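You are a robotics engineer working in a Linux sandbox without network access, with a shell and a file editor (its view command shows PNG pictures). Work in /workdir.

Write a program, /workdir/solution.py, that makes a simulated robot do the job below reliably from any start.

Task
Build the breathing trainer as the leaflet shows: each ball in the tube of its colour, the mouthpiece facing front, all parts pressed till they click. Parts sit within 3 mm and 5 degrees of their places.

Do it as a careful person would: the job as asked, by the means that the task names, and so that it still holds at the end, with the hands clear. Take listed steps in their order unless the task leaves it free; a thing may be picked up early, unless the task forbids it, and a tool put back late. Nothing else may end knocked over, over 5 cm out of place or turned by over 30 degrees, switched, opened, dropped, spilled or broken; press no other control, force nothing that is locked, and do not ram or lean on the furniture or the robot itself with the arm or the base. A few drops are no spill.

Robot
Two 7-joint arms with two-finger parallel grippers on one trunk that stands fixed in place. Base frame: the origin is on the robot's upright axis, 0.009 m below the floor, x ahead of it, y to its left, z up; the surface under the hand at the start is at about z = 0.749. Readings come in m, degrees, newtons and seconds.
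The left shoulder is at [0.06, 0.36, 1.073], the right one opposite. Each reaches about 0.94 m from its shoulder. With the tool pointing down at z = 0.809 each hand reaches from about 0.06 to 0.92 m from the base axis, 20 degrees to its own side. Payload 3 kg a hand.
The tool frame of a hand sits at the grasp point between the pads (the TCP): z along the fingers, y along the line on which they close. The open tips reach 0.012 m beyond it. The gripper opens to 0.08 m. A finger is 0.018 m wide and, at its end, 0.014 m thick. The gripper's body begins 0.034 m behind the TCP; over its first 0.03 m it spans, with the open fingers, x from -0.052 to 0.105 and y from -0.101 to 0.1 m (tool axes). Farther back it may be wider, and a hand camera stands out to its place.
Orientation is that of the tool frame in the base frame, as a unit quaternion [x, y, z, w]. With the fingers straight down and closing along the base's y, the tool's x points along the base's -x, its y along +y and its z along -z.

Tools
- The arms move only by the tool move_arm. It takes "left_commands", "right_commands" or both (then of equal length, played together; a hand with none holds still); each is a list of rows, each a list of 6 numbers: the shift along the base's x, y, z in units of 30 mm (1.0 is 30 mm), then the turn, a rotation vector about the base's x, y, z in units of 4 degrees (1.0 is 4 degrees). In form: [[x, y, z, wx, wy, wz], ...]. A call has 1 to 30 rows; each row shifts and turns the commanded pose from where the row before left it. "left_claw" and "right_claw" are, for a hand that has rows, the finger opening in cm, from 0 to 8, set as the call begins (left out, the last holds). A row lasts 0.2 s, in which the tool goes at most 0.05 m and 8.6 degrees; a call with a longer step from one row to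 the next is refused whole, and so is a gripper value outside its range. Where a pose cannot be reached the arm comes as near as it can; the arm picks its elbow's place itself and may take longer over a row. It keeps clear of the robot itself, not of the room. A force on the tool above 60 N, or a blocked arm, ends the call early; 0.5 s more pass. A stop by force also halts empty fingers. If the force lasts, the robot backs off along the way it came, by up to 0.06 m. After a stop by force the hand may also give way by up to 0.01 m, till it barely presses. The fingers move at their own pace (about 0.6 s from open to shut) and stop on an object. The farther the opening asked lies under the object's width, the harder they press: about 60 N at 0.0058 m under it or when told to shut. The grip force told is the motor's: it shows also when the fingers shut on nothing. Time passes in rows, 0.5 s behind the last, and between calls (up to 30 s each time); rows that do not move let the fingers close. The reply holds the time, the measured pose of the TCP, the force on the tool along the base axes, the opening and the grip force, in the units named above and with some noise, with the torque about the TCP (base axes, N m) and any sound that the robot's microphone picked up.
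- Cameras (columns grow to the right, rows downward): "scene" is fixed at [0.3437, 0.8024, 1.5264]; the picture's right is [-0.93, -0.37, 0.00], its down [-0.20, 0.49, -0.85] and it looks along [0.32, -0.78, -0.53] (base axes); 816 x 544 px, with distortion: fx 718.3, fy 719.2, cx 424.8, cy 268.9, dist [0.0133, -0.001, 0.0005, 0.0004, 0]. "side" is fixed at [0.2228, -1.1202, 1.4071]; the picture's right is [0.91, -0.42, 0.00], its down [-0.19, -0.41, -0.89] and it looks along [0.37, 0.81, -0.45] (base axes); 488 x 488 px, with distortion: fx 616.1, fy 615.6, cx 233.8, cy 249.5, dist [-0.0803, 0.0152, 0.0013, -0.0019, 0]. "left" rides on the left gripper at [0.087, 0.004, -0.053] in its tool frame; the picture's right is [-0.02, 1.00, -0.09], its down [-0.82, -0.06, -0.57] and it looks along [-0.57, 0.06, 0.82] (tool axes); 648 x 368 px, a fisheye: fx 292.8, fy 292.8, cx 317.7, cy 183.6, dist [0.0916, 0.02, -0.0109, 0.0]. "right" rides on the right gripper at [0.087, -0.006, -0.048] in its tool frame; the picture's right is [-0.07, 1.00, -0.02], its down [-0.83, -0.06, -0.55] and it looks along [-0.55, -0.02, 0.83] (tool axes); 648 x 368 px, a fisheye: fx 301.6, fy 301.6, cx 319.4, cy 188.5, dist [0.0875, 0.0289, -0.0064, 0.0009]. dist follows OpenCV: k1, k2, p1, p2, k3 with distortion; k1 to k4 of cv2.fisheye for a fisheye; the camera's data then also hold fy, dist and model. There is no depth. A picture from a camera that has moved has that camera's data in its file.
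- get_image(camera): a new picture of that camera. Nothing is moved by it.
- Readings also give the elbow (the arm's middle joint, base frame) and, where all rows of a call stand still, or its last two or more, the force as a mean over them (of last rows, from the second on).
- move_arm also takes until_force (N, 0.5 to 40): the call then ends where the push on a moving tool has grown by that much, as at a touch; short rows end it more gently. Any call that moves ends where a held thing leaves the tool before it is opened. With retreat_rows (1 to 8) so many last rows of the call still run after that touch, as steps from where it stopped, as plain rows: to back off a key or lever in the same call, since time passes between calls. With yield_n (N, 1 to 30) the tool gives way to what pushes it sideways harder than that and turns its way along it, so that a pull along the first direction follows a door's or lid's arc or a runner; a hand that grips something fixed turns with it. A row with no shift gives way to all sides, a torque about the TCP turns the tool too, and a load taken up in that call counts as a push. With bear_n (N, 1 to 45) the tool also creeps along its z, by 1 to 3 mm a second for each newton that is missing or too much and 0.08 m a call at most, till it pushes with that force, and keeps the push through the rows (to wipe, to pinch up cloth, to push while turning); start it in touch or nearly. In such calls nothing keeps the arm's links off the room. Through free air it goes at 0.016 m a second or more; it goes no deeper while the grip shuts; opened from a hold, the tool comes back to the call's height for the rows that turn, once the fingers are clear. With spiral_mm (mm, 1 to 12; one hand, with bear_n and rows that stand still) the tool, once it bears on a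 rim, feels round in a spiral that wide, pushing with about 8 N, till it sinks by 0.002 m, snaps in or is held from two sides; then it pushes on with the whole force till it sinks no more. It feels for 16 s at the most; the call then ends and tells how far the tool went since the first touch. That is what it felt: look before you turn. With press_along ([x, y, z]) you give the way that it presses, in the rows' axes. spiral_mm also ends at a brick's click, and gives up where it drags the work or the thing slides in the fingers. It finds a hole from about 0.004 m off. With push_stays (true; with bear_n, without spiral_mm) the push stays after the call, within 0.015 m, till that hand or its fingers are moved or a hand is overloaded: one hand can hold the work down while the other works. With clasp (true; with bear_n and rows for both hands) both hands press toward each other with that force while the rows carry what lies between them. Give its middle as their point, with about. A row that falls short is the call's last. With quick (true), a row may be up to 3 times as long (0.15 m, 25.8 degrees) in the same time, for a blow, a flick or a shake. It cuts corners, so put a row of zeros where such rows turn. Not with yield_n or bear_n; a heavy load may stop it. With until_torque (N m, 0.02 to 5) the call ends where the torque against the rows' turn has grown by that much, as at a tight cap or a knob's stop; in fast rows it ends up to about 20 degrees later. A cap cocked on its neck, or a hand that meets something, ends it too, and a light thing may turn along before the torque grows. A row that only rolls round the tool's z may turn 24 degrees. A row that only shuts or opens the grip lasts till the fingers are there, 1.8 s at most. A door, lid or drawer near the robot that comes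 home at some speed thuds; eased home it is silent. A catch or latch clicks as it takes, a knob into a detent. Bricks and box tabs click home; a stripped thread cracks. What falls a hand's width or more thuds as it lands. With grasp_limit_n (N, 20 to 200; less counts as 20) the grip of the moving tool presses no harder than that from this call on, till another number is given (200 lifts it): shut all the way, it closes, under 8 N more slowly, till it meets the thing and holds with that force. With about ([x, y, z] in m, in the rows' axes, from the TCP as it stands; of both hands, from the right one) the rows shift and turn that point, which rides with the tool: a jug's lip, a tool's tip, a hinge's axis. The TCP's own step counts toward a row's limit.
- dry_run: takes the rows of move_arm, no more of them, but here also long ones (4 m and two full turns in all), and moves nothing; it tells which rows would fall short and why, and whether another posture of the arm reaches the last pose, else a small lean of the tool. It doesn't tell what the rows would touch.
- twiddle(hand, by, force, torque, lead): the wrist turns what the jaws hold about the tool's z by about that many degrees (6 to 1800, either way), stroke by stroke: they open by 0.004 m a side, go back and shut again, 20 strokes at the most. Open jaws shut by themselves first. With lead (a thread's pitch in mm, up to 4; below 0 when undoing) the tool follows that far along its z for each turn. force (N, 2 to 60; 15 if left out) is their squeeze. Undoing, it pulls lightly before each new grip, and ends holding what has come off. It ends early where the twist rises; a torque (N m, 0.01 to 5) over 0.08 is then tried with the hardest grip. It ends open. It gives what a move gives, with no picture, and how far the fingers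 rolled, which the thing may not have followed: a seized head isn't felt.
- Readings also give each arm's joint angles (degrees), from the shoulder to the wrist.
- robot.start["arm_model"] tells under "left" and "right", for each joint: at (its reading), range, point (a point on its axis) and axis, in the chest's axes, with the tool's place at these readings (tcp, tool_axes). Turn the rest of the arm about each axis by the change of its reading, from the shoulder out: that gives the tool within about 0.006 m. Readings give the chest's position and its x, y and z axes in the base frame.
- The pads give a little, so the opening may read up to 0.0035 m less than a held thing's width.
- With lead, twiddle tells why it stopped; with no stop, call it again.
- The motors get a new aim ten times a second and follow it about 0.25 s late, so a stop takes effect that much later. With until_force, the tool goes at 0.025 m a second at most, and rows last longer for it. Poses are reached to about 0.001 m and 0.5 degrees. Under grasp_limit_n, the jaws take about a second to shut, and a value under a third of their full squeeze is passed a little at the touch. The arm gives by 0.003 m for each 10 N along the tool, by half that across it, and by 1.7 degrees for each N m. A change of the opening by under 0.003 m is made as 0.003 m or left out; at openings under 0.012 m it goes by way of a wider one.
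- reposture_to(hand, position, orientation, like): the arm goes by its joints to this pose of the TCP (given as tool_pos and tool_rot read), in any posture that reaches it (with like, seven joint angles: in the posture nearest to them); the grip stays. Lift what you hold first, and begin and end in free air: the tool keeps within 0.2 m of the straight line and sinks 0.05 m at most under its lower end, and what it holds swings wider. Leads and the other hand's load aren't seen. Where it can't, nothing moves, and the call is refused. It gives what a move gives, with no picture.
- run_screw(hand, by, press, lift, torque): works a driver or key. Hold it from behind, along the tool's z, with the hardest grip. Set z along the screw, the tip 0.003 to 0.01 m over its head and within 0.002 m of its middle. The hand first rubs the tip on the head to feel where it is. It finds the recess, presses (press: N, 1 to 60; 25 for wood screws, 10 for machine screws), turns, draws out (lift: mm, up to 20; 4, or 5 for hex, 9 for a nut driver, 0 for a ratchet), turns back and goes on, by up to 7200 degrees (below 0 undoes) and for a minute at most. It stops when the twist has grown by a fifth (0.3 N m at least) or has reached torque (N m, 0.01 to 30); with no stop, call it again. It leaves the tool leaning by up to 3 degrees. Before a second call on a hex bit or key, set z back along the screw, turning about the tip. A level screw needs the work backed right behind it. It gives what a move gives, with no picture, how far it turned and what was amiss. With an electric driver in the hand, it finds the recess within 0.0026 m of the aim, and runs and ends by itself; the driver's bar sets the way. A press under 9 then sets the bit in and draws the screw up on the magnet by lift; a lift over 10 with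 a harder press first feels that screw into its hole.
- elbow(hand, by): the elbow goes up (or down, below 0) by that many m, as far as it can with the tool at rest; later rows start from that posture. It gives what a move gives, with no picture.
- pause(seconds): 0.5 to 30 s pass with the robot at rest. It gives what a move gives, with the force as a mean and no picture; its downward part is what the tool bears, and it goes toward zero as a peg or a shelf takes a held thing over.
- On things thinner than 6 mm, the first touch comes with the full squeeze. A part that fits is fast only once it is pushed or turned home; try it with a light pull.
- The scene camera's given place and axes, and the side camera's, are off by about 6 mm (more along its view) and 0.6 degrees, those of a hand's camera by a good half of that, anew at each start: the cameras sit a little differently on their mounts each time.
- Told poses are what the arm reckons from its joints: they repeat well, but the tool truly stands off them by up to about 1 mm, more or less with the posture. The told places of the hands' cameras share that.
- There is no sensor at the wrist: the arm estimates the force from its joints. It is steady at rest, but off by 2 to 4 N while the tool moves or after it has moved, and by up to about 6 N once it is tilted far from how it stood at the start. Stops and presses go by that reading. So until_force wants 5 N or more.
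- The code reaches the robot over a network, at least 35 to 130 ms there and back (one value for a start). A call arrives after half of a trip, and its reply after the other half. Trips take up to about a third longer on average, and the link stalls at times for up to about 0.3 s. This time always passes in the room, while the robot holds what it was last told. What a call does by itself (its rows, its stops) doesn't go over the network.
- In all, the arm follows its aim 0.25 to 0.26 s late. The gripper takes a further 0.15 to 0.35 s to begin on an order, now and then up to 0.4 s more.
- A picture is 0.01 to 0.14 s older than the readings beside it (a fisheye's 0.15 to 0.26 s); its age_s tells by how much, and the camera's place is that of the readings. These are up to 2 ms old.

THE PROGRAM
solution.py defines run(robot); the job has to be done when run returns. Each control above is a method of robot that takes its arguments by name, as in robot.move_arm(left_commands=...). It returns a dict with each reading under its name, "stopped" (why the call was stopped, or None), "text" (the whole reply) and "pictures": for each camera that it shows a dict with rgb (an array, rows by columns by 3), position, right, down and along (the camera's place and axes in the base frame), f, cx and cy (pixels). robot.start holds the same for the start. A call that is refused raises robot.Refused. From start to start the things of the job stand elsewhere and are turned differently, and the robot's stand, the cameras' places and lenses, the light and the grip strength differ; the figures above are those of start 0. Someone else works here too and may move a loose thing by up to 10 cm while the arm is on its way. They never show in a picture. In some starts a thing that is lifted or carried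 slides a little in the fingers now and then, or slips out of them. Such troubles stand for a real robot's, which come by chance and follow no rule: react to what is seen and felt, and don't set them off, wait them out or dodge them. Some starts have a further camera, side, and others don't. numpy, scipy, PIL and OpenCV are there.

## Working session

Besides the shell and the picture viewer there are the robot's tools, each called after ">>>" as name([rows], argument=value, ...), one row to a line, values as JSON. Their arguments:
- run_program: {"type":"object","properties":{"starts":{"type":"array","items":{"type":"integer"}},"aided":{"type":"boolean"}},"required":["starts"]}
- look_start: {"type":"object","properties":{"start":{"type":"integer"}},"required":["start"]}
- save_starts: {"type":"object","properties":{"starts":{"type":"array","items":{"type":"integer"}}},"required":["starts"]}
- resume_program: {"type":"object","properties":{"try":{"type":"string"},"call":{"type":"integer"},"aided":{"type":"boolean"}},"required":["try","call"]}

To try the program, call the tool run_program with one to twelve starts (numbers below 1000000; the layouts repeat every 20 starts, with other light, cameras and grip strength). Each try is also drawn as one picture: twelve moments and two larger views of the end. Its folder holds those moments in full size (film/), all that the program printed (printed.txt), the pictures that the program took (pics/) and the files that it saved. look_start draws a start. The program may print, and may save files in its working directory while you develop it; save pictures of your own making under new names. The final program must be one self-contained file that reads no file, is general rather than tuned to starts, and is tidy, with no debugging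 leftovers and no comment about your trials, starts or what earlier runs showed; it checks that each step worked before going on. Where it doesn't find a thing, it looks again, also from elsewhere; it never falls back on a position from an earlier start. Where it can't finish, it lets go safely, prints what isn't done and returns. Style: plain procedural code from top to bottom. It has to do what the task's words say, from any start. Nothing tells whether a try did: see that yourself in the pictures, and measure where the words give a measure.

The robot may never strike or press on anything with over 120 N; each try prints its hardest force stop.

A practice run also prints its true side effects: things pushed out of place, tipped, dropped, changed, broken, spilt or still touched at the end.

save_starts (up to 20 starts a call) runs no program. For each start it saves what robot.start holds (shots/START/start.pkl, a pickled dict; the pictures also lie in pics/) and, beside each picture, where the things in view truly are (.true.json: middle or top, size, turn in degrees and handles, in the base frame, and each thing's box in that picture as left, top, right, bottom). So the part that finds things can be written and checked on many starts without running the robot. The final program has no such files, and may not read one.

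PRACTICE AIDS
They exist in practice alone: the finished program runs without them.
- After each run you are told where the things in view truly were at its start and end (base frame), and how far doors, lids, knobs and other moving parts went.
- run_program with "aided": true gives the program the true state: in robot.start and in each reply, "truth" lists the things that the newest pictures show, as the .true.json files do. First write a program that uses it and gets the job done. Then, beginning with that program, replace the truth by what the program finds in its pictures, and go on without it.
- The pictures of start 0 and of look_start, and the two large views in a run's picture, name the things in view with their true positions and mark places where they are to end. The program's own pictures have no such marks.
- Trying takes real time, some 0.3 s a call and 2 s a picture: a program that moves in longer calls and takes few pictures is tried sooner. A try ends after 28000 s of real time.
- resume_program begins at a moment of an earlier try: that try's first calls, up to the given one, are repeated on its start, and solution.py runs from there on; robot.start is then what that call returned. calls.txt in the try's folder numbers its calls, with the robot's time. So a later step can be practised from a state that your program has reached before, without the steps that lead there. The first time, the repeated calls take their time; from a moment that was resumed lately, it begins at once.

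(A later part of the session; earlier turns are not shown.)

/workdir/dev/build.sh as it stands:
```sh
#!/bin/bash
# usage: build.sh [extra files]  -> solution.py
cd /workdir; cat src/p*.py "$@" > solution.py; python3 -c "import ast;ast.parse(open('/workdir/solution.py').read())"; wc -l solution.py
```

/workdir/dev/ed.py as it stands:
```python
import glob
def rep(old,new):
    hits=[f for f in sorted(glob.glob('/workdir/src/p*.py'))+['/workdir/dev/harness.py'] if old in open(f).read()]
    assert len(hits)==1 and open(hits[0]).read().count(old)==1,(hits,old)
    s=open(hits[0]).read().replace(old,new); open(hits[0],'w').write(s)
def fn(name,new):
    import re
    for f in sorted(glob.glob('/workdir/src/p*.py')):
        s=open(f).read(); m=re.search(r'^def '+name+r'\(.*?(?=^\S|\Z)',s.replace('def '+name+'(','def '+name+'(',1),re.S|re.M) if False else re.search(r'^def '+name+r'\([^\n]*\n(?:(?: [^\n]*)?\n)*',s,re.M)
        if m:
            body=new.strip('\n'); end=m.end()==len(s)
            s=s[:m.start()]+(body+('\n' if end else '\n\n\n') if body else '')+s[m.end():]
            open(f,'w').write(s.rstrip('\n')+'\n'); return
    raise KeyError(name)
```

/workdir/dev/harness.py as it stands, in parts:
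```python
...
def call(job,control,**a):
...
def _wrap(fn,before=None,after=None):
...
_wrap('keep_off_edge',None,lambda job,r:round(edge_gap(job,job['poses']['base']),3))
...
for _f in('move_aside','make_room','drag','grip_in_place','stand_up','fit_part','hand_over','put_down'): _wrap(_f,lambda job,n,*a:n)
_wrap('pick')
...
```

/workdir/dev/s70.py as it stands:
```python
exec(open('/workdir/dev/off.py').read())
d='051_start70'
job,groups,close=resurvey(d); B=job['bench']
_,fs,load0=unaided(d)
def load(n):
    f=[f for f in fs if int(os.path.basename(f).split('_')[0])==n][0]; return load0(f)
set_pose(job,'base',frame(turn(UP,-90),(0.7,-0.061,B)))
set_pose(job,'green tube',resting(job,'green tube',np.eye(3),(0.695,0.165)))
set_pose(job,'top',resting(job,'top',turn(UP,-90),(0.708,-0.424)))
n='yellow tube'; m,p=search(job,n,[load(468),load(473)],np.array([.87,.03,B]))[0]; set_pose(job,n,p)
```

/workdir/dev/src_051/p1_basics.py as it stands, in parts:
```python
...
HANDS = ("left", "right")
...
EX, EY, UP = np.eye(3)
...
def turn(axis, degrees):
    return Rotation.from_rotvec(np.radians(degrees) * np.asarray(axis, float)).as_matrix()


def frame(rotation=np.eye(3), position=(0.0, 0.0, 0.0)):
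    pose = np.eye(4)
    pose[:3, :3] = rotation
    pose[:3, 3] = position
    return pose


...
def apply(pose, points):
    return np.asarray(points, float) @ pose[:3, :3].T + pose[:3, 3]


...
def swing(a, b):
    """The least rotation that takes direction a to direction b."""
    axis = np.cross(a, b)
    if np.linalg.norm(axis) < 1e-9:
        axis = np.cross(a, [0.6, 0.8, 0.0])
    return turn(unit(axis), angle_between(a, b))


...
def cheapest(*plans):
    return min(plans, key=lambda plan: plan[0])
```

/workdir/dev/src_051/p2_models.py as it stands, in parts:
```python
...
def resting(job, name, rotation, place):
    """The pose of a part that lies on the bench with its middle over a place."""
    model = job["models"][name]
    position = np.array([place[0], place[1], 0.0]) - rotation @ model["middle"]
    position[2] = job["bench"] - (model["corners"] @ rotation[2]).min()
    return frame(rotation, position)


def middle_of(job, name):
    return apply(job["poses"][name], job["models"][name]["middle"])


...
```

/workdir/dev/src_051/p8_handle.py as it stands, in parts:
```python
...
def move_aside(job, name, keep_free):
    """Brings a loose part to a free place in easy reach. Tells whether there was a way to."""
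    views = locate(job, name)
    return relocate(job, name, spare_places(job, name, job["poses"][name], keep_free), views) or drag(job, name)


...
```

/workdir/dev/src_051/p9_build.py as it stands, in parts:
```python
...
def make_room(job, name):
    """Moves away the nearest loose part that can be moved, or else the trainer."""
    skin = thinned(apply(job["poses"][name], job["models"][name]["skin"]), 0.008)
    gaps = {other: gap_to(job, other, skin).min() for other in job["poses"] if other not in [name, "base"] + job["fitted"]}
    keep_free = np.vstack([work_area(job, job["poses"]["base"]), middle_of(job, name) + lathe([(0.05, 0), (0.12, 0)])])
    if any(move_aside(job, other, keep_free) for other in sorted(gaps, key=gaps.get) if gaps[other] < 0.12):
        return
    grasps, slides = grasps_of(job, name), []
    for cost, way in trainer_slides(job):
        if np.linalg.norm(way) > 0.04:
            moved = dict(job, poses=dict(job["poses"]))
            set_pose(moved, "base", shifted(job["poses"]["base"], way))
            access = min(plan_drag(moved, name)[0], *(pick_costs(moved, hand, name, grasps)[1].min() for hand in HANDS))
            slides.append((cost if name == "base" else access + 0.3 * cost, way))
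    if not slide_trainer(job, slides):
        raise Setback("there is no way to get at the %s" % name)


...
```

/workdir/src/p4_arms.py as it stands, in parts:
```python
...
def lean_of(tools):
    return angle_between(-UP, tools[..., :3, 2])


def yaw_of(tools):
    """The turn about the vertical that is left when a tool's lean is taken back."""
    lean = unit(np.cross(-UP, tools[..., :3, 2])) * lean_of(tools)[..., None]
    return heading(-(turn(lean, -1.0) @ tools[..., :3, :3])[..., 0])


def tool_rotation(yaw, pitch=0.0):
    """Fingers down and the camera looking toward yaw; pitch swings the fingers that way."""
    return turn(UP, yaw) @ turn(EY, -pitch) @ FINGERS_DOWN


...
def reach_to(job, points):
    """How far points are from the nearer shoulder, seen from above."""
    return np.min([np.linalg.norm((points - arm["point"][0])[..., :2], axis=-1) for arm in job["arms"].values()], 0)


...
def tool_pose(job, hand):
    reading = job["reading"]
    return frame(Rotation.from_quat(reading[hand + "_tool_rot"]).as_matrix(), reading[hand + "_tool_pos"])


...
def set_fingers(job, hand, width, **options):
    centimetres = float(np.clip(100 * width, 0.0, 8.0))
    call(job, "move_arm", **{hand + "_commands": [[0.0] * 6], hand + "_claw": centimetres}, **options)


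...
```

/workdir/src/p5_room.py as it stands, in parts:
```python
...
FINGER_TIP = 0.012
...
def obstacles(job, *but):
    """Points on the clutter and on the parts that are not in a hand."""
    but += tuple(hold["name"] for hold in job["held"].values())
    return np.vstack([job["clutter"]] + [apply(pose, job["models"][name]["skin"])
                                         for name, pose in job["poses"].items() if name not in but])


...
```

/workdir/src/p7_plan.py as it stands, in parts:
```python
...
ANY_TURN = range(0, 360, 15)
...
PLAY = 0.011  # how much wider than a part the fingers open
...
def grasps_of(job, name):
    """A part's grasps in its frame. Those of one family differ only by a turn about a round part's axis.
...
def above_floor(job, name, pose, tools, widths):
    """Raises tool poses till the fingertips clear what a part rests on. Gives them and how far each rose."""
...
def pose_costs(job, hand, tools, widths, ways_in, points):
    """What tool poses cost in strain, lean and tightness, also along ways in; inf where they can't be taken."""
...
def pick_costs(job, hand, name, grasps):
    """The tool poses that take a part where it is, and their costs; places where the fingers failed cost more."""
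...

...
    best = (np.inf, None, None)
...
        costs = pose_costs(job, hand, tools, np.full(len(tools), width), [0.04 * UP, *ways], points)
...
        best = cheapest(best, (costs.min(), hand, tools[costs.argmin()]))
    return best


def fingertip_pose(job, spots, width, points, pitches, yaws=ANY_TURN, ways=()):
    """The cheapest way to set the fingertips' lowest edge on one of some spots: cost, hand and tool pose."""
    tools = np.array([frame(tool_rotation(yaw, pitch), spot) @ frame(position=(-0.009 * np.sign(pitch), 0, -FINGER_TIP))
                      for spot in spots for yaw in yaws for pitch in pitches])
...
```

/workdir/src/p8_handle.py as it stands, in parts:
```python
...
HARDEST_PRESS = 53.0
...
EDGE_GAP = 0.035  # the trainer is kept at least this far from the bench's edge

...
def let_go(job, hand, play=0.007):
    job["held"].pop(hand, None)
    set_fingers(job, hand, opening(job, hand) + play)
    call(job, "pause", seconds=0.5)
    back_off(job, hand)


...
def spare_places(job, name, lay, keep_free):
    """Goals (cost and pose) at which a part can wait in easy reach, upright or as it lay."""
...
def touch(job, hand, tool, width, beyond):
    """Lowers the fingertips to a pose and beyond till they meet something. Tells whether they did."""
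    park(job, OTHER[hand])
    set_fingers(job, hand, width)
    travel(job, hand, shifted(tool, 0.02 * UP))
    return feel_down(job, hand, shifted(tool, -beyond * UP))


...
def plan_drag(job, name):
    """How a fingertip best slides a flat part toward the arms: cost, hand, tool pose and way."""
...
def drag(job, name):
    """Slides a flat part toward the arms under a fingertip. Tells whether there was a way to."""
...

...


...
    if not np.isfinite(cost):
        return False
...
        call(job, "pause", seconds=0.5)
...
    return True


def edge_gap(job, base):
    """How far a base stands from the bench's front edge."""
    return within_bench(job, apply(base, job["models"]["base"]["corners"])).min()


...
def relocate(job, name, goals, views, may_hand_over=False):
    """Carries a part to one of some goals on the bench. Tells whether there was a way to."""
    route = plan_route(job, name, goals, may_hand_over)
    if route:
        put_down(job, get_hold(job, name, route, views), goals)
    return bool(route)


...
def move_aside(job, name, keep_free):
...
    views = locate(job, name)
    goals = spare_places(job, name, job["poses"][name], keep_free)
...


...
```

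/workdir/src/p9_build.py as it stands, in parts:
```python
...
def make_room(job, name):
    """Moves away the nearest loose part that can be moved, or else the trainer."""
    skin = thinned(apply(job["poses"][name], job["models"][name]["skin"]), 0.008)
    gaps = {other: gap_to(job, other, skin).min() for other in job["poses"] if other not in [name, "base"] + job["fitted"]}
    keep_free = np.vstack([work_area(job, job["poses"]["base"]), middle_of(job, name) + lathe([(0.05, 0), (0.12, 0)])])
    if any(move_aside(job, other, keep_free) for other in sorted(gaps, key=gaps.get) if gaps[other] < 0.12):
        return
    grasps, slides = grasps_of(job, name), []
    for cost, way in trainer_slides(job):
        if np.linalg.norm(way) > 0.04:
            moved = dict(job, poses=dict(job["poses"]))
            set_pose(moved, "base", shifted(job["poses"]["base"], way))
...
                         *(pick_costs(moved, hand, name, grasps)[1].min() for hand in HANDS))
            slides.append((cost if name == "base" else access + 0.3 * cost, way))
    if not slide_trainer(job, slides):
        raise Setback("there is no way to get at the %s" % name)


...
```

```bash
cd /workdir && cat > /tmp/e.py <<'EOF'
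exec(open('/workdir/dev/ed.py').read())
fn('fingertip_pose','''
def easiest_pose(job, tools, width, points, ways=()):
    """The cheapest of some tool poses for either hand, coming from above: cost, hand and tool pose."""
    best = (np.inf, None, None)
    for hand in HANDS if len(tools) else []:
        costs = pose_costs(job, hand, tools, np.full(len(tools), width), [0.04 * UP, *ways], points)
        costs += np.linalg.norm((tool_pose(job, hand) - tools[0])[:3, 3])
        best = cheapest(best, (costs.min(), hand, tools[costs.argmin()]))
    return best


def fingertip_pose(job, spots, width, points, pitches, yaws=ANY_TURN, ways=()):
    """The cheapest way to set the fingertips' lowest edge on one of some spots: cost, hand and tool pose."""
    tools = np.array([frame(tool_rotation(yaw, pitch), spot) @ frame(position=(-0.009 * np.sign(pitch), 0, -FINGER_TIP))
                      for spot in spots for yaw in yaws for pitch in pitches])
    return easiest_pose(job, tools, width, points, ways)
''')
rep('''def edge_gap(job, base):''','''def plan_swivel(job, name):
    """How the fingers best come down askew round a far, lying part: cost, hand and tool pose."""
    pose, tools = job["poses"][name], np.zeros((0, 4, 4))
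    if abs(pose[2, 2]) < 0.9 and reach_to(job, middle_of(job, name)) > 0.8:
        grasps, others = pose @ grasps_of(job, name)["tool"], cKDTree(obstacles(job, name)[:, :2])
        for place, skew in product(np.unique(grasps[:, :3, 3], axis=0), (-35, -25, 25, 35)):
            about = frame(turn(UP, skew), place) @ frame(position=-place)
            if others.query(apply(about @ pose, job["models"][name]["skin"])[:, :2])[0].min() > 0.005:
                tools = np.vstack([tools, about @ grasps[(grasps[:, :3, 3] == place).all(1)]])
    tools, rise = above_floor(job, name, pose, tools, SWIVEL_OPENING - PLAY)
    return easiest_pose(job, tools[rise < 0.007], SWIVEL_OPENING, obstacles(job))


def swivel(job, name):
    """Turns a lying part toward an arm by shutting the fingers on it askew. Tells whether there was a way to."""
    cost, hand, tool = plan_swivel(job, name)
    if not np.isfinite(cost):
        return False
    if not touch(job, hand, tool, SWIVEL_OPENING, 0.0):
        set_fingers(job, hand, 0.0, grasp_limit_n=20)
        call(job, "pause", seconds=0.5)
    let_go(job, hand, PLAY)
    return True


def edge_gap(job, base):''')
rep('''EDGE_GAP = 0.035  #''','''SWIVEL_OPENING = 0.068
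EDGE_GAP = 0.035  #''')
rep('''    return relocate(job, name, spare_places(job, name, job["poses"][name], keep_free), views) or drag(job, name)
''','''    goals = spare_places(job, name, job["poses"][name], keep_free)
    return relocate(job, name, goals, views) or drag(job, name) or swivel(job, name)
''')
rep('''"""Brings a loose part to a free place in easy reach. Tells whether there was a way to."""''','''"""Brings a loose part to a free place in easy reach, or at least into reach. Tells whether there was a way to."""''')
rep('''            access = min(plan_drag(moved, name)[0], *(pick_costs(moved, hand, name, grasps)[1].min() for hand in HANDS))
''','''            access = min(plan_drag(moved, name)[0], plan_swivel(moved, name)[0] + 3,
                         *(pick_costs(moved, hand, name, grasps)[1].min() for hand in HANDS))
''')
rep("for _f in('move_aside','make_room','drag',","_wrap('swivel',None,lambda job,r,n:f'!! {n} {r}' if r else 'no')\nfor _f in('move_aside','make_room','drag',")
EOF
python3 /tmp/e.py; python3 dev/lint.py; cat > dev/t16.py <<'EOF'
exec(open('/workdir/dev/s70.py').read())
t=time.time(); c,h,T=plan_swivel(job,n); print(c,h,T[:3,3],lean_of(T),yaw_of(T),time.time()-t)
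print(plan_swivel(job,'red ball'),plan_swivel(job,'base'),plan_swivel(job,'mouthpiece'))
for x in (.86,.875,.89):
    out=[]
    for yaw in (60,75,90,105,120):
        j=dict(job,poses={n:resting(job,n,turn(UP,yaw)@swing(EX,UP),(x,0.0))},clutter=np.zeros((1,3))); out.append(round(plan_swivel(j,n)[0],1))
    print(x,out)
EOF
python3 dev/t16.py; dev/build.sh dev/harness.py
```

```text
unused: []
long lines []
2423 solution.pyTraceback (most recent call last):
  File "/workdir/dev/t16.py", line 2, in <module>
    t=time.time(); c,h,T=plan_swivel(job,n); print(c,h,T[:3,3],lean_of(T),yaw_of(T),time.time()-t)
                                                       ~^^^^^^
TypeError: 'NoneType' object is not subscriptable
```

```bash
cd /workdir && cp dev/final_051.py solution.py && wc -l solution.py && ls && ls dev && diff -r src dev/src_051; cat dev/build.sh
```

```text
2306 solution.py
__pycache__
dev
pics
runs
shots
solution.py
src
start0
v
base.pkl
between.py
build.sh
cal.pkl
cam.py
collect.py
collect2.py
drops.py
ed.py
f1.py
f2.py
f3.py
final_037.py
final_049.py
final_051.py
harness.py
lay.py
lay2.py
lib0.py
lint.py
meas.py
mont.py
off.py
post.py
probe.py
ptime.py
res.sh
s70.py
shape.py
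slip.py
sm.py
src_037
src_049
src_051
t1.py
t10.py
t11.py
t12.py
t13.py
t14.py
t15.py
t16.py
t17.py
t2.py
t3.py
t4.py
t5.py
t6.py
t7.py
t8.py
t9.py
tr.sh
x.sh
x1.py
x_ball.py
x_edge.py
x_res.py
diff -r src/p7_plan.py dev/src_051/p7_plan.py
207,216d206
< def easiest_pose(job, tools, width, points, ways=()):
<     """The cheapest of some tool poses for either hand, coming from above: cost, hand and tool pose."""
<     best = (np.inf, None, None)
<     for hand in HANDS if len(tools) else []:
<         costs = pose_costs(job, hand, tools, np.full(len(tools), width), [0.04 * UP, *ways], points)
<         costs += np.linalg.norm((tool_pose(job, hand) - tools[0])[:3, 3])
<         best = cheapest(best, (costs.min(), hand, tools[costs.argmin()]))
<     return best
< 
< 
221c211,216
<     return easiest_pose(job, tools, width, points, ways)
---
>     best = (np.inf, None, None)
>     for hand in HANDS:
>         costs = pose_costs(job, hand, tools, np.full(len(tools), width), [0.04 * UP, *ways], points)
>         costs += np.linalg.norm(tool_pose(job, hand)[:3, 3] - spots[0])
>         best = cheapest(best, (costs.min(), hand, tools[costs.argmin()]))
>     return best
diff -r src/p8_handle.py dev/src_051/p8_handle.py
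6d5
< SWIVEL_OPENING = 0.068
264,288d262
< def plan_swivel(job, name):
<     """How the fingers best come down askew round a far, lying part: cost, hand and tool pose."""
<     pose, tools = job["poses"][name], np.zeros((0, 4, 4))
<     if abs(pose[2, 2]) < 0.9 and reach_to(job, middle_of(job, name)) > 0.8:
<         grasps, others = pose @ grasps_of(job, name)["tool"], cKDTree(obstacles(job, name)[:, :2])
<         for place, skew in product(np.unique(grasps[:, :3, 3], axis=0), (-35, -25, 25, 35)):
<             about = frame(turn(UP, skew), place) @ frame(position=-place)
<             if others.query(apply(about @ pose, job["models"][name]["skin"])[:, :2])[0].min() > 0.005:
<                 tools = np.vstack([tools, about @ grasps[(grasps[:, :3, 3] == place).all(1)]])
<     tools, rise = above_floor(job, name, pose, tools, SWIVEL_OPENING - PLAY)
<     return easiest_pose(job, tools[rise < 0.007], SWIVEL_OPENING, obstacles(job))
< 
< 
< def swivel(job, name):
<     """Turns a lying part toward an arm by shutting the fingers on it askew. Tells whether there was a way to."""
<     cost, hand, tool = plan_swivel(job, name)
<     if not np.isfinite(cost):
<         return False
<     if not touch(job, hand, tool, SWIVEL_OPENING, 0.0):
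<         set_fingers(job, hand, 0.0, grasp_limit_n=20)
<         call(job, "pause", seconds=0.5)
<     let_go(job, hand, PLAY)
<     return True
< 
< 
347c321
<     """Brings a loose part to a free place in easy reach, or at least into reach. Tells whether there was a way to."""
---
>     """Brings a loose part to a free place in easy reach. Tells whether there was a way to."""
349,350c323
<     goals = spare_places(job, name, job["poses"][name], keep_free)
<     return relocate(job, name, goals, views) or drag(job, name) or swivel(job, name)
---
>     return relocate(job, name, spare_places(job, name, job["poses"][name], keep_free), views) or drag(job, name)
diff -r src/p9_build.py dev/src_051/p9_build.py
61,62c61
<             access = min(plan_drag(moved, name)[0], plan_swivel(moved, name)[0] + 3,
<                          *(pick_costs(moved, hand, name, grasps)[1].min() for hand in HANDS))
---
>             access = min(plan_drag(moved, name)[0], *(pick_costs(moved, hand, name, grasps)[1].min() for hand in HANDS))
#!/bin/bash
# usage: build.sh [extra files]  -> solution.py
cd /workdir; cat src/p*.py "$@" > solution.py; python3 -c "import ast;ast.parse(open('/workdir/solution.py').read())"; wc -l solution.py
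```

```bash
cd /workdir && cat dev/t16.py; echo ------; cat dev/s70.py; echo ------; cat dev/off.py
```

```text
exec(open('/workdir/dev/s70.py').read())
t=time.time(); c,h,T=plan_swivel(job,n); print(c,h,T[:3,3],lean_of(T),yaw_of(T),time.time()-t)
print(plan_swivel(job,'red ball'),plan_swivel(job,'base'),plan_swivel(job,'mouthpiece'))
for x in (.86,.875,.89):
    out=[]
    for yaw in (60,75,90,105,120):
        j=dict(job,poses={n:resting(job,n,turn(UP,yaw)@swing(EX,UP),(x,0.0))},clutter=np.zeros((1,3))); out.append(round(plan_swivel(j,n)[0],1))
    print(x,out)
------
exec(open('/workdir/dev/off.py').read())
d='051_start70'
job,groups,close=resurvey(d); B=job['bench']
_,fs,load0=unaided(d)
def load(n):
    f=[f for f in fs if int(os.path.basename(f).split('_')[0])==n][0]; return load0(f)
set_pose(job,'base',frame(turn(UP,-90),(0.7,-0.061,B)))
set_pose(job,'green tube',resting(job,'green tube',np.eye(3),(0.695,0.165)))
set_pose(job,'top',resting(job,'top',turn(UP,-90),(0.708,-0.424)))
n='yellow tube'; m,p=search(job,n,[load(468),load(473)],np.array([.87,.03,B]))[0]; set_pose(job,n,p)
------
import pickle,time,sys,glob; sys.path.insert(0,"/workdir/dev")
for f in sorted(glob.glob('/workdir/src/p*.py')): exec(compile(open(f).read(),f,'exec'))
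import cam
def offjob(start,pics):
    job=dict(reading=start,clicks=0,arms={h:read_arm(start,h) for h in HANDS},mounts={h:np.eye(4) for h in HANDS},gains={},poses={},bench=0.74,shapes=SH,lenses={})
    set_scale(job,1.0)
    for h in HANDS: job['lenses'][h]=np.linalg.inv(tool_pose(job,h))@make_view(job,h,pics[h])['told']
    return job
SH=kit_shapes(COLOURS)
TN={'base':'trainer base','top':'trainer top','filter':'breath filter','mouthpiece':'mouthpiece',**{c+' tube':c+' banded tube' for c in COLOURS},**{c+' ball':c+' ball' for c in COLOURS}}
def draw(job,view,name,pose,n=260,half=None,txt=''):
    C=camera_pose(job,view); c=dict(view,position=C[:3,3],right=C[:3,0],down=C[:3,1],along=C[:3,2]); m=job['models'][name]
    im,pr=cam.zoom(c,apply(pose,m['middle']),half or m['radius']*1.15+.004,n,up=C[:3,1] if view['camera'] in HANDS else UP)
    for q in pr(outline(job,view,name,pose)[1]): cv2.circle(im,tuple(int(v*16) for v in q),10,(255,0,255),-1,cv2.LINE_AA,4)
    cv2.putText(im,txt,(2,12),0,.42,(255,255,0),1); return im
def loadlog(s):
    job,groups,cal,TR=pickle.load(open(sorted(glob.glob(f'/workdir/runs/01[012]_start{s}/log.pkl'))[-1],'rb'))
    job['shapes']=SH; job.setdefault('misses',[]); set_scale(job,job['scale']); return job,groups,cal,TR
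def cloudpic(job,P,res=.0022):
    im=np.zeros((int(.75/res),int(1.45/res),3),np.uint8); P=P[np.argsort(P[:,2])]
    r=((1.15-P[:,0])/res).astype(int); c=((.68-P[:,1])/res).astype(int); ok=(r>=0)&(r<im.shape[0])&(c>=0)&(c<im.shape[1])
    col=cv2.applyColorMap((np.sqrt(np.clip((P[:,2]-job['bench'])/.3,0,1))*255).astype(np.uint8)[None],cv2.COLORMAP_TURBO)[0][:,::-1]
    im[r[ok],c[ok]]=col[ok]; d=cv2.dilate(im,np.ones((2,2))); return np.where(im.any(2,keepdims=True),im,d)
def loadcal(s):
    job,groups,cal,TR,Ps=pickle.load(open(f'/workdir/v/cal{s}.pkl','rb')); job['shapes']=SH; job.setdefault('misses',[]); set_scale(job,job['scale']); return job,groups,cal,TR,Ps
LOGS=[0,1,2,3,5,7,9,11,13,14,16]
import json,os
from PIL import Image
def loadd(run,pat):
    f=sorted(glob.glob(f'/workdir/runs/{run:03d}_*/d{pat}*.pkl'))[0]
    job,TR,ex=pickle.load(open(f,'rb')); job['shapes']=SH; job.setdefault('misses',[]); set_scale(job,job['scale']); return job,TR,ex
def runviews(run,job):
    out=[]
    for f in sorted(glob.glob(f'/workdir/runs/{run:03d}_*/pics/*.json'),key=lambda f:int(os.path.basename(f).split('_')[0])):
        n,c=os.path.basename(f)[:-5].split('_')
        if int(n)==0 or c not in HANDS: continue
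        p=json.load(open(f)); p['rgb']=np.array(Image.open(f[:-4]+'png').convert('RGB')); v=make_view(job,c,p)
        v['hands']={c:(v['told']@np.linalg.inv(job['lenses'][c]),.08)}; v['n']=int(n); out.append(v)
        if len(out)>=runviews.limit: break
    return out
runviews.limit=40
def save(name,ims,cols):
    ims=list(ims); ims+=[ims[0]*0]*(-len(ims)%cols)
    Image.fromarray(np.vstack([np.hstack(ims[i:i+cols]) for i in range(0,len(ims),cols)])).save('/workdir/v/'+name)
np.set_printoptions(precision=3,suppress=True,linewidth=160,legacy='1.25')
def loadr(run,s,pat):
    f=sorted(glob.glob(f'/workdir/runs/{run:03d}_start{s}/d{pat}*.pkl'))[0]
    job,TR,ex=pickle.load(open(f,'rb')); job['shapes']=SH; job.setdefault('misses',[]); set_scale(job,job['scale']); return job,TR,ex
def unaided(d):
    """job and a picture loader from a try's saved pictures"""
    fs=sorted(glob.glob(f'/workdir/runs/{d}/pics/*.json'),key=lambda f:int(os.path.basename(f).split('_')[0]))
    fs=[f for f in fs if 'true' not in f]
    start=pickle.load(open(sorted(glob.glob('/workdir/shots/*/start.pkl'))[0],'rb'))
    class R: pass
    r=R(); r.start=start; job=start_job(r)
    def load(f):
        n,c=os.path.basename(f)[:-5].split('_')[:2]
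        p=json.load(open(f)); p['rgb']=np.array(Image.open(f[:-4]+'png').convert('RGB')); v=make_view(job,c,p)
        v['hands']={c:(v['told']@np.linalg.inv(job['lenses'][c]),.08)} if c in HANDS else {}; v['n']=int(n); return v
    return job,[f for f in fs if not os.path.basename(f).startswith('000')],load
def resurvey(d):
    c=f'/workdir/v/sv_{d}.pkl'
    if os.path.exists(c):
        job,groups,close=pickle.load(open(c,'rb')); job['shapes']=SH; set_scale(job,job['scale']); return job,groups,close
    job,fs,load=unaided(d); V=[load(f) for f in fs[:34]]; views=V[:24:3]; groups=[V[k:k+3] for k in range(0,24,3)]
    balance_colours(job,views); job['poses']={'base':search(job,'base',views)[0][1]}
    calibrate(job,views,(8,8,6,4,3),.02); close=V[24:34]
    job['poses']={'base':search(job,'base',close[-5:])[0][1]}; calibrate(job,close,(12,10,7,4,3,2,2),.02)
    base=job['poses']['base']; map_bench(job,groups); set_pose(job,'base',base)
    pickle.dump(({k:v for k,v in job.items() if k not in('robot','shapes','models')},groups,close),open(c,'wb')); return job,groups,close
DS=sorted(os.path.basename(f)[3:-4] for f in glob.glob('/workdir/v/sv_*.pkl') if '040_' not in f and '037_start40' not in f)
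def truth(d):
    out={}
    for f in glob.glob(f"/workdir/shots/{d.split('start')[1]}/pics/*.true.json"):
        T=json.load(open(f)); T=T['things'] if isinstance(T,dict) else T
        for t in T:
            if 'centre' in t: out[(t['name'],tuple(np.round(t['centre'],2)))]=t
    return list(out.values())
def clouds_of(d,job,groups):
    c=f'/workdir/v/cl_{d}.pkl'
    if not os.path.exists(c): pickle.dump([apply(camera_pose(job,g[0]),stereo_points(job,g)) for g in groups],open(c,'wb'))
    return pickle.load(open(c,'rb'))
```

```bash
cd /workdir && cat src/p7_plan.py
```

```text
# ---------------------------------------------------------------- choosing grasps

ANY_TURN = range(0, 360, 15)
# Where a part can be gripped: place and width (mm), the hand's turns about the part's z, and a cost.
HANDLES = {
    "base": [((0, POST_Y, 94), 12.0, (off, 180 + off), abs(off) / 40) for off in range(-75, 91, 15)]
    + [((0, PORT_Y, 40), 21.8, ANY_TURN, 4.0)],
    "top": [((x, 0, 12), 58.0, (0, 180), abs(x) / 25) for x in (0, -20, 20, -42, 42)],
    "tube": [((0, 0, z), 29.0, ANY_TURN, 0.0) for z in (92, 75, 52, 30)],
    "ball": [((0, 0, 4), 21.0, ANY_TURN, 0.0)],
    "filter": [((0, 0, 25), 48.0, ANY_TURN, 0.0), ((0, 0, 49), 22.0, ANY_TURN, 0.5), ((0, 0, 2), 28.6, ANY_TURN, 1.0)],
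    "mouthpiece": [(apply(SPOUT, (0, 0, 18)), 27.0, (90, 270), 0.0)]
    + [((0, 0, 8), 28.6, ANY_TURN, 0.3), ((0, 0, 2), 28.6, ANY_TURN, 1.6)]
    + [((0, y, z), 28.6, (90, 270), (z - 16) / 5 + abs(y) / 10) for y in (0, -3) for z in (16, 18, 20, 22, 24, 26)],
}
PLAY = 0.011  # how much wider than a part the fingers open
HOVER = 0.06


def grasps_of(job, name):
    """A part's grasps in its frame. Those of one family differ only by a turn about a round part's axis.

    Only firm ones can push a part home: held by its spout, the mouthpiece cocks and jams."""
    model, rows = job["models"][name], []
    for k, (place, width, turns, cost) in enumerate(HANDLES[model["type"]]):
        place, width = np.array(place) * job["scale"] / 1000, width * job["scale"] / 1000
        pitches = range(-50, 51, 10) if model["type"] in ("ball", "base") else range(-170, 181, 10)
        tools = np.array([frame(tool_rotation(yaw, pitch), place) for pitch in pitches for yaw in turns])
        low, high = hand_boxes(job, "left", width + 0.004)
        free = ((clearance((low[:FINGER_BOXES], high[:FINGER_BOXES]), tools, model["skin"], 0.004) > 0)
                & (clearance((low[FINGER_BOXES:], high[FINGER_BOXES:]), tools, model["skin"], 0.004) > 0.003))
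        rows += [(tools[i], width, cost, 1000 * k + (i // len(turns) if model["round"] else i), abs(place[1]) < 0.005)
                 for i in np.nonzero(free)[0]]
    return dict(zip(("tool", "width", "cost", "family", "firm"), map(np.array, zip(*rows))))


def above_floor(job, name, pose, tools, widths):
    """Raises tool poses till the fingertips clear what a part rests on. Gives them and how far each rose."""
    floor = pose[2, 3] - 0.0062 * job["scale"] if "ball" in name else job["bench"] + 0.0015
    slopes = np.abs(tools[:, 2, :3])
    tips = tools[:, 2, 3] - slopes[:, 0] * 0.009 - slopes[:, 1] * (widths / 2 + 0.02) - slopes[:, 2] * FINGER_TIP
    rise = np.maximum(0.0, floor - tips)
    return shifted(tools, rise[:, None] * UP), rise


def pose_costs(job, hand, tools, widths, ways_in, points):
    """What tool poses cost in strain, lean and tightness, also along ways in; inf where they can't be taken."""
    costs = np.full(len(tools), np.inf)
    if len(tools):
        points = points[np.linalg.norm(points - tools[:, :3, 3].mean(0), axis=1) < 0.45]
    for width in np.unique(widths):
        low, high = hand_boxes(job, hand, width)
        low[FINGER_BOXES:] -= 0.003
        high[FINGER_BOXES:] += 0.003
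        gaps = lowest_point((low[FINGER_BOXES:], high[FINGER_BOXES:]), tools) - job["bench"]
        able = np.nonzero((widths == width) & (lean_of(tools) < 72) & (gaps > 0))[0]
        joints, strain = inverse(job, hand, tools[able])
        costs[able] = strain + (lean_of(tools[able]) / 45) ** 2
        able, joints = able[np.isfinite(strain)], joints[np.isfinite(strain)]
        if not len(able):
            continue
        gaps[able] = np.minimum(gaps[able], arm_clearance(job, hand, joints, points))
        near = points[cKDTree(tools[able, :2, 3]).query(points[:, :2])[0] < 0.22]
        for offset in [np.zeros(3)] + [share * way for way in ways_in for share in (0.3, 0.65, 1.0)]:
            gaps[able] = np.minimum(gaps[able], clearance((low, high), shifted(tools, offset)[able], near, 0.016))
            costs[able[gaps[able] < 0.0003]] = np.inf
            able = able[np.isfinite(costs[able])]
        for way in ways_in:
            costs[able] += 0.2 * inverse(job, hand, shifted(tools, way)[able])[1]
        costs[able] += 2 * ramp(gaps[able], 0.016, 0) ** 2
    return costs


def finger_ends(tools, widths):
    """Where the two fingers end, opened for parts of some widths."""
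    aside = tools[..., :3, 1] * (np.asarray(widths)[..., None] / 2 + 0.013)
    return np.array([tools[..., :3, 3] + FINGER_TIP * tools[..., :3, 2] + side * aside for side in (1, -1)])


def pick_costs(job, hand, name, grasps):
    """The tool poses that take a part where it is, and their costs; places where the fingers failed cost more."""
    pose = job["poses"][name]
    tools, rise = above_floor(job, name, pose, pose @ grasps["tool"], grasps["width"])
    slant = np.degrees(np.arcsin(np.minimum(1, np.abs(tools[:, 2, 1]))))
    costs = np.where((rise < 0.0095) & (slant < 40), grasps["cost"] + (slant / 15) ** 2, np.inf)
    able = np.isfinite(costs)
    doubtful = clutter_near(job, name, 0.03)  # stereo smears round a part's outline
    costs[able] += pose_costs(job, hand, tools[able], grasps["width"][able] + PLAY, [-HOVER * tools[able, :3, 2], 0.05 * UP],
                              obstacles(dict(job, clutter=job["clutter"][~doubtful]), name))
    ends = finger_ends(tools, grasps["width"])
    tips = np.vstack([ends - back * tools[:, :3, 2] for back in (0.012, 0.03)])
    costs += 0.2 * cKDTree(job["clutter"][doubtful]).query_ball_point(tips, 0.012, return_length=True).sum(0)
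    for miss in job["misses"]:
        costs += 1.5 * ((np.linalg.norm((ends - miss)[..., :2], axis=2) < 0.015) & (ends[..., 2] < miss[2] + 0.001)).sum(0)
    return tools, costs


def place_costs(job, hand, name, goal, grasps, able):
    """What it costs to set a part at a goal and let go, with each of the grasps that are able."""
    tools = above_floor(job, name, goal, goal @ grasps["tool"], grasps["width"])[0][able]
    costs = np.where(able, grasps["cost"], np.inf)
    costs[able] += pose_costs(job, hand, tools, grasps["width"][able] + 0.005,
                              [-0.05 * tools[:, :3, 2], 0.06 * UP], obstacles(job, name))
    return costs


def meeting(job, giver, give, take, places):
    """The cheapest pose, at one of some places, of a part that one hand gives by a grasp and the other takes."""
    across = unit((take[:3, 2] - give[:3, 2]) * SIDE[giver])
    downward = unit(take[:3, 2] + give[:3, 2] + 1e-4 * np.cross(across, give[:3, 1]))
    level = np.array([np.cross(downward, across), across, -downward])
    angles = np.array(list(product(range(0, 360, 30), (0, -25, 25), (0, -30, 30))))
    rotations = Rotation.from_euler("yxz", angles, degrees=True).as_matrix() @ level
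    poses = np.reshape([frame(rotation, place - rotation @ give[:3, 3]) for rotation in rotations for place in places],
                       (-1, 4, 4))
    costs = 5 * edge_risk(job, poses[:, :3, 3]) + 6 * ((poses @ give)[:, 2, 3] - job["bench"] - 0.26)
    stands = [(giver, give), (OTHER[giver], take)]
    stands += [(hand, grasp @ frame(position=-HOVER * UP)) for hand, grasp in stands]
    points = thinned(obstacles(job), 0.01)
    for hand, grasp in stands:
        tools = poses @ grasp
        costs[(lean_of(tools) > 100) | (lowest_point(hand_boxes(job, hand, 0.08), tools) < job["bench"] + 0.03)] = np.inf
        able = np.isfinite(costs)
        joints, strain = inverse(job, hand, tools[able])
        strain[arm_clearance(job, hand, joints, points) < 0.02] = np.inf
        costs[able] += 0.5 * strain + (lean_of(tools[able]) / 180) ** 2
    for k in np.argsort(costs)[:min(200, np.isfinite(costs).sum())]:
        if all(clearance(hand_boxes(job, hand, 0.08), [poses[k] @ grasp], points)[0] > 0.025 for hand, grasp in stands):
            return costs[k], poses[k]
    return np.inf, None


def hand_gaps(job, giver, give, given, takes, taken):
    """For poses of the taking hand, its least gap to the giving one, with their fingers open or shut on these widths."""
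    points = apply(give, np.vstack([hand_points(job, giver, given + play) for play in (0.0, PLAY)]))
    return np.min([clearance(hand_boxes(job, OTHER[giver], taken + play), takes, points, 0.02) for play in (0.0, PLAY)], 0)


def plan_handover(job, giver, give, width, grasps, costs, tries, least_gap):
    """How the other hand best takes over, given what its grasps cost: cost, grasp's index and part's pose."""
    apart = angle_between(grasps["tool"][:, :3, 2], give[:3, 2])
    costs = np.where(apart > 75, costs + ramp(apart, 110, 75), np.inf)
    for taken in np.unique(grasps["width"]):
        able = np.isfinite(costs) & (grasps["width"] == taken)
        gaps = hand_gaps(job, giver, give, width, grasps["tool"][able], taken)
        costs[able] += np.where(gaps > least_gap, 1.5 * ramp(gaps, 0.02, 0) ** 2, np.inf)
    best = (np.inf, None, None)
    places = [(x, y, job["bench"] + 0.26) for x, y in ((0.62, 0.0), (0.64, 0.12), (0.64, -0.12), (0.69, 0.0))]
    for k in np.argsort(costs)[:tries]:
        if costs[k] + 0.3 < best[0]:
            cost, pose = meeting(job, giver, give, grasps["tool"][k], places)
            best = cheapest(best, (cost + costs[k], k, pose))
    return best


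def least_by_family(grasps, costs):
    least = np.full(grasps["family"].max() + 1, np.inf)
    np.minimum.at(least, grasps["family"], costs)
    return least[grasps["family"]]


def plan_route(job, name, goals, may_hand_over, firmly=False):
    """The cheapest way to pick a part up so that it can be set at one of some goals (cost and pose), or None."""
    grasps, best = grasps_of(job, name), {"cost": np.inf}
    goals, usable = sorted(goals, key=lambda goal: goal[0]), grasps["firm"] | (not firmly)
    picks = {hand: pick_costs(job, hand, name, grasps) for hand in HANDS}

    def route(cost, hand, k, onward=None):
        grasp = np.linalg.inv(job["poses"][name]) @ picks[hand][0][k]
        found = {"cost": cost, "hand": hand, "grasp": grasp, "width": grasps["width"][k], "onward": onward}
        return found if cost < best["cost"] else best

    for goal_cost, goal in goals:
        for hand, (_, costs) in picks.items():
            able = usable & (goal_cost + least_by_family(grasps, costs) < best["cost"])
            costs = goal_cost + costs + least_by_family(grasps, place_costs(job, hand, name, goal, grasps, able))
            best = route(costs.min(), hand, costs.argmin())
    for hand, (tools, costs) in picks.items() if may_hand_over and goals else []:
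        if costs.min() + 3 < best["cost"]:
            onward = least_by_family(grasps, np.min([cost + place_costs(job, OTHER[hand], name, goal, grasps, usable)
                                                     for cost, goal in goals[:8]], 0))
            for k in np.argsort(costs)[:40]:
                if costs[k] + onward.min() + 3.5 < best["cost"]:
                    give = np.linalg.inv(job["poses"][name]) @ tools[k]
                    cost = plan_handover(job, hand, give, grasps["width"][k], grasps, onward, 4, 0.003)[0]
                    best = route(costs[k] + cost + 2.5, hand, k, (grasps, onward))
    return best if np.isfinite(best["cost"]) else None


def placing(job, hand, goals):
    """The cheapest of some goals for what a hand holds, as it sits in the fingers: cost and tool pose."""
    hold, best = job["held"][hand], (np.inf, None)
    name, model = hold["name"], job["models"][hold["name"]]
    grasp = np.linalg.inv(hold["pose"])
    tools = np.array([frame(turn(UP, yaw)) @ grasp for yaw in (range(0, 360, 10) if model["round"] else [0])])
    grasps = {"tool": tools, "width": np.full(len(tools), hold["width"]), "cost": 0.0}
    for goal_cost, goal in sorted(goals, key=lambda goal: goal[0]):
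        if goal_cost < best[0]:
            placed, rise = above_floor(job, name, goal, goal @ tools, grasps["width"])
            costs = goal_cost + place_costs(job, hand, name, goal, grasps, rise < 0.008) + 200 * rise
            best = cheapest(best, (costs.min(), placed[costs.argmin()]))
    return best


def easiest_pose(job, tools, width, points, ways=()):
    """The cheapest of some tool poses for either hand, coming from above: cost, hand and tool pose."""
    best = (np.inf, None, None)
    for hand in HANDS if len(tools) else []:
        costs = pose_costs(job, hand, tools, np.full(len(tools), width), [0.04 * UP, *ways], points)
        costs += np.linalg.norm((tool_pose(job, hand) - tools[0])[:3, 3])
        best = cheapest(best, (costs.min(), hand, tools[costs.argmin()]))
    return best


def fingertip_pose(job, spots, width, points, pitches, yaws=ANY_TURN, ways=()):
    """The cheapest way to set the fingertips' lowest edge on one of some spots: cost, hand and tool pose."""
    tools = np.array([frame(tool_rotation(yaw, pitch), spot) @ frame(position=(-0.009 * np.sign(pitch), 0, -FINGER_TIP))
                      for spot in spots for yaw in yaws for pitch in pitches])
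    return easiest_pose(job, tools, width, points, ways)
```

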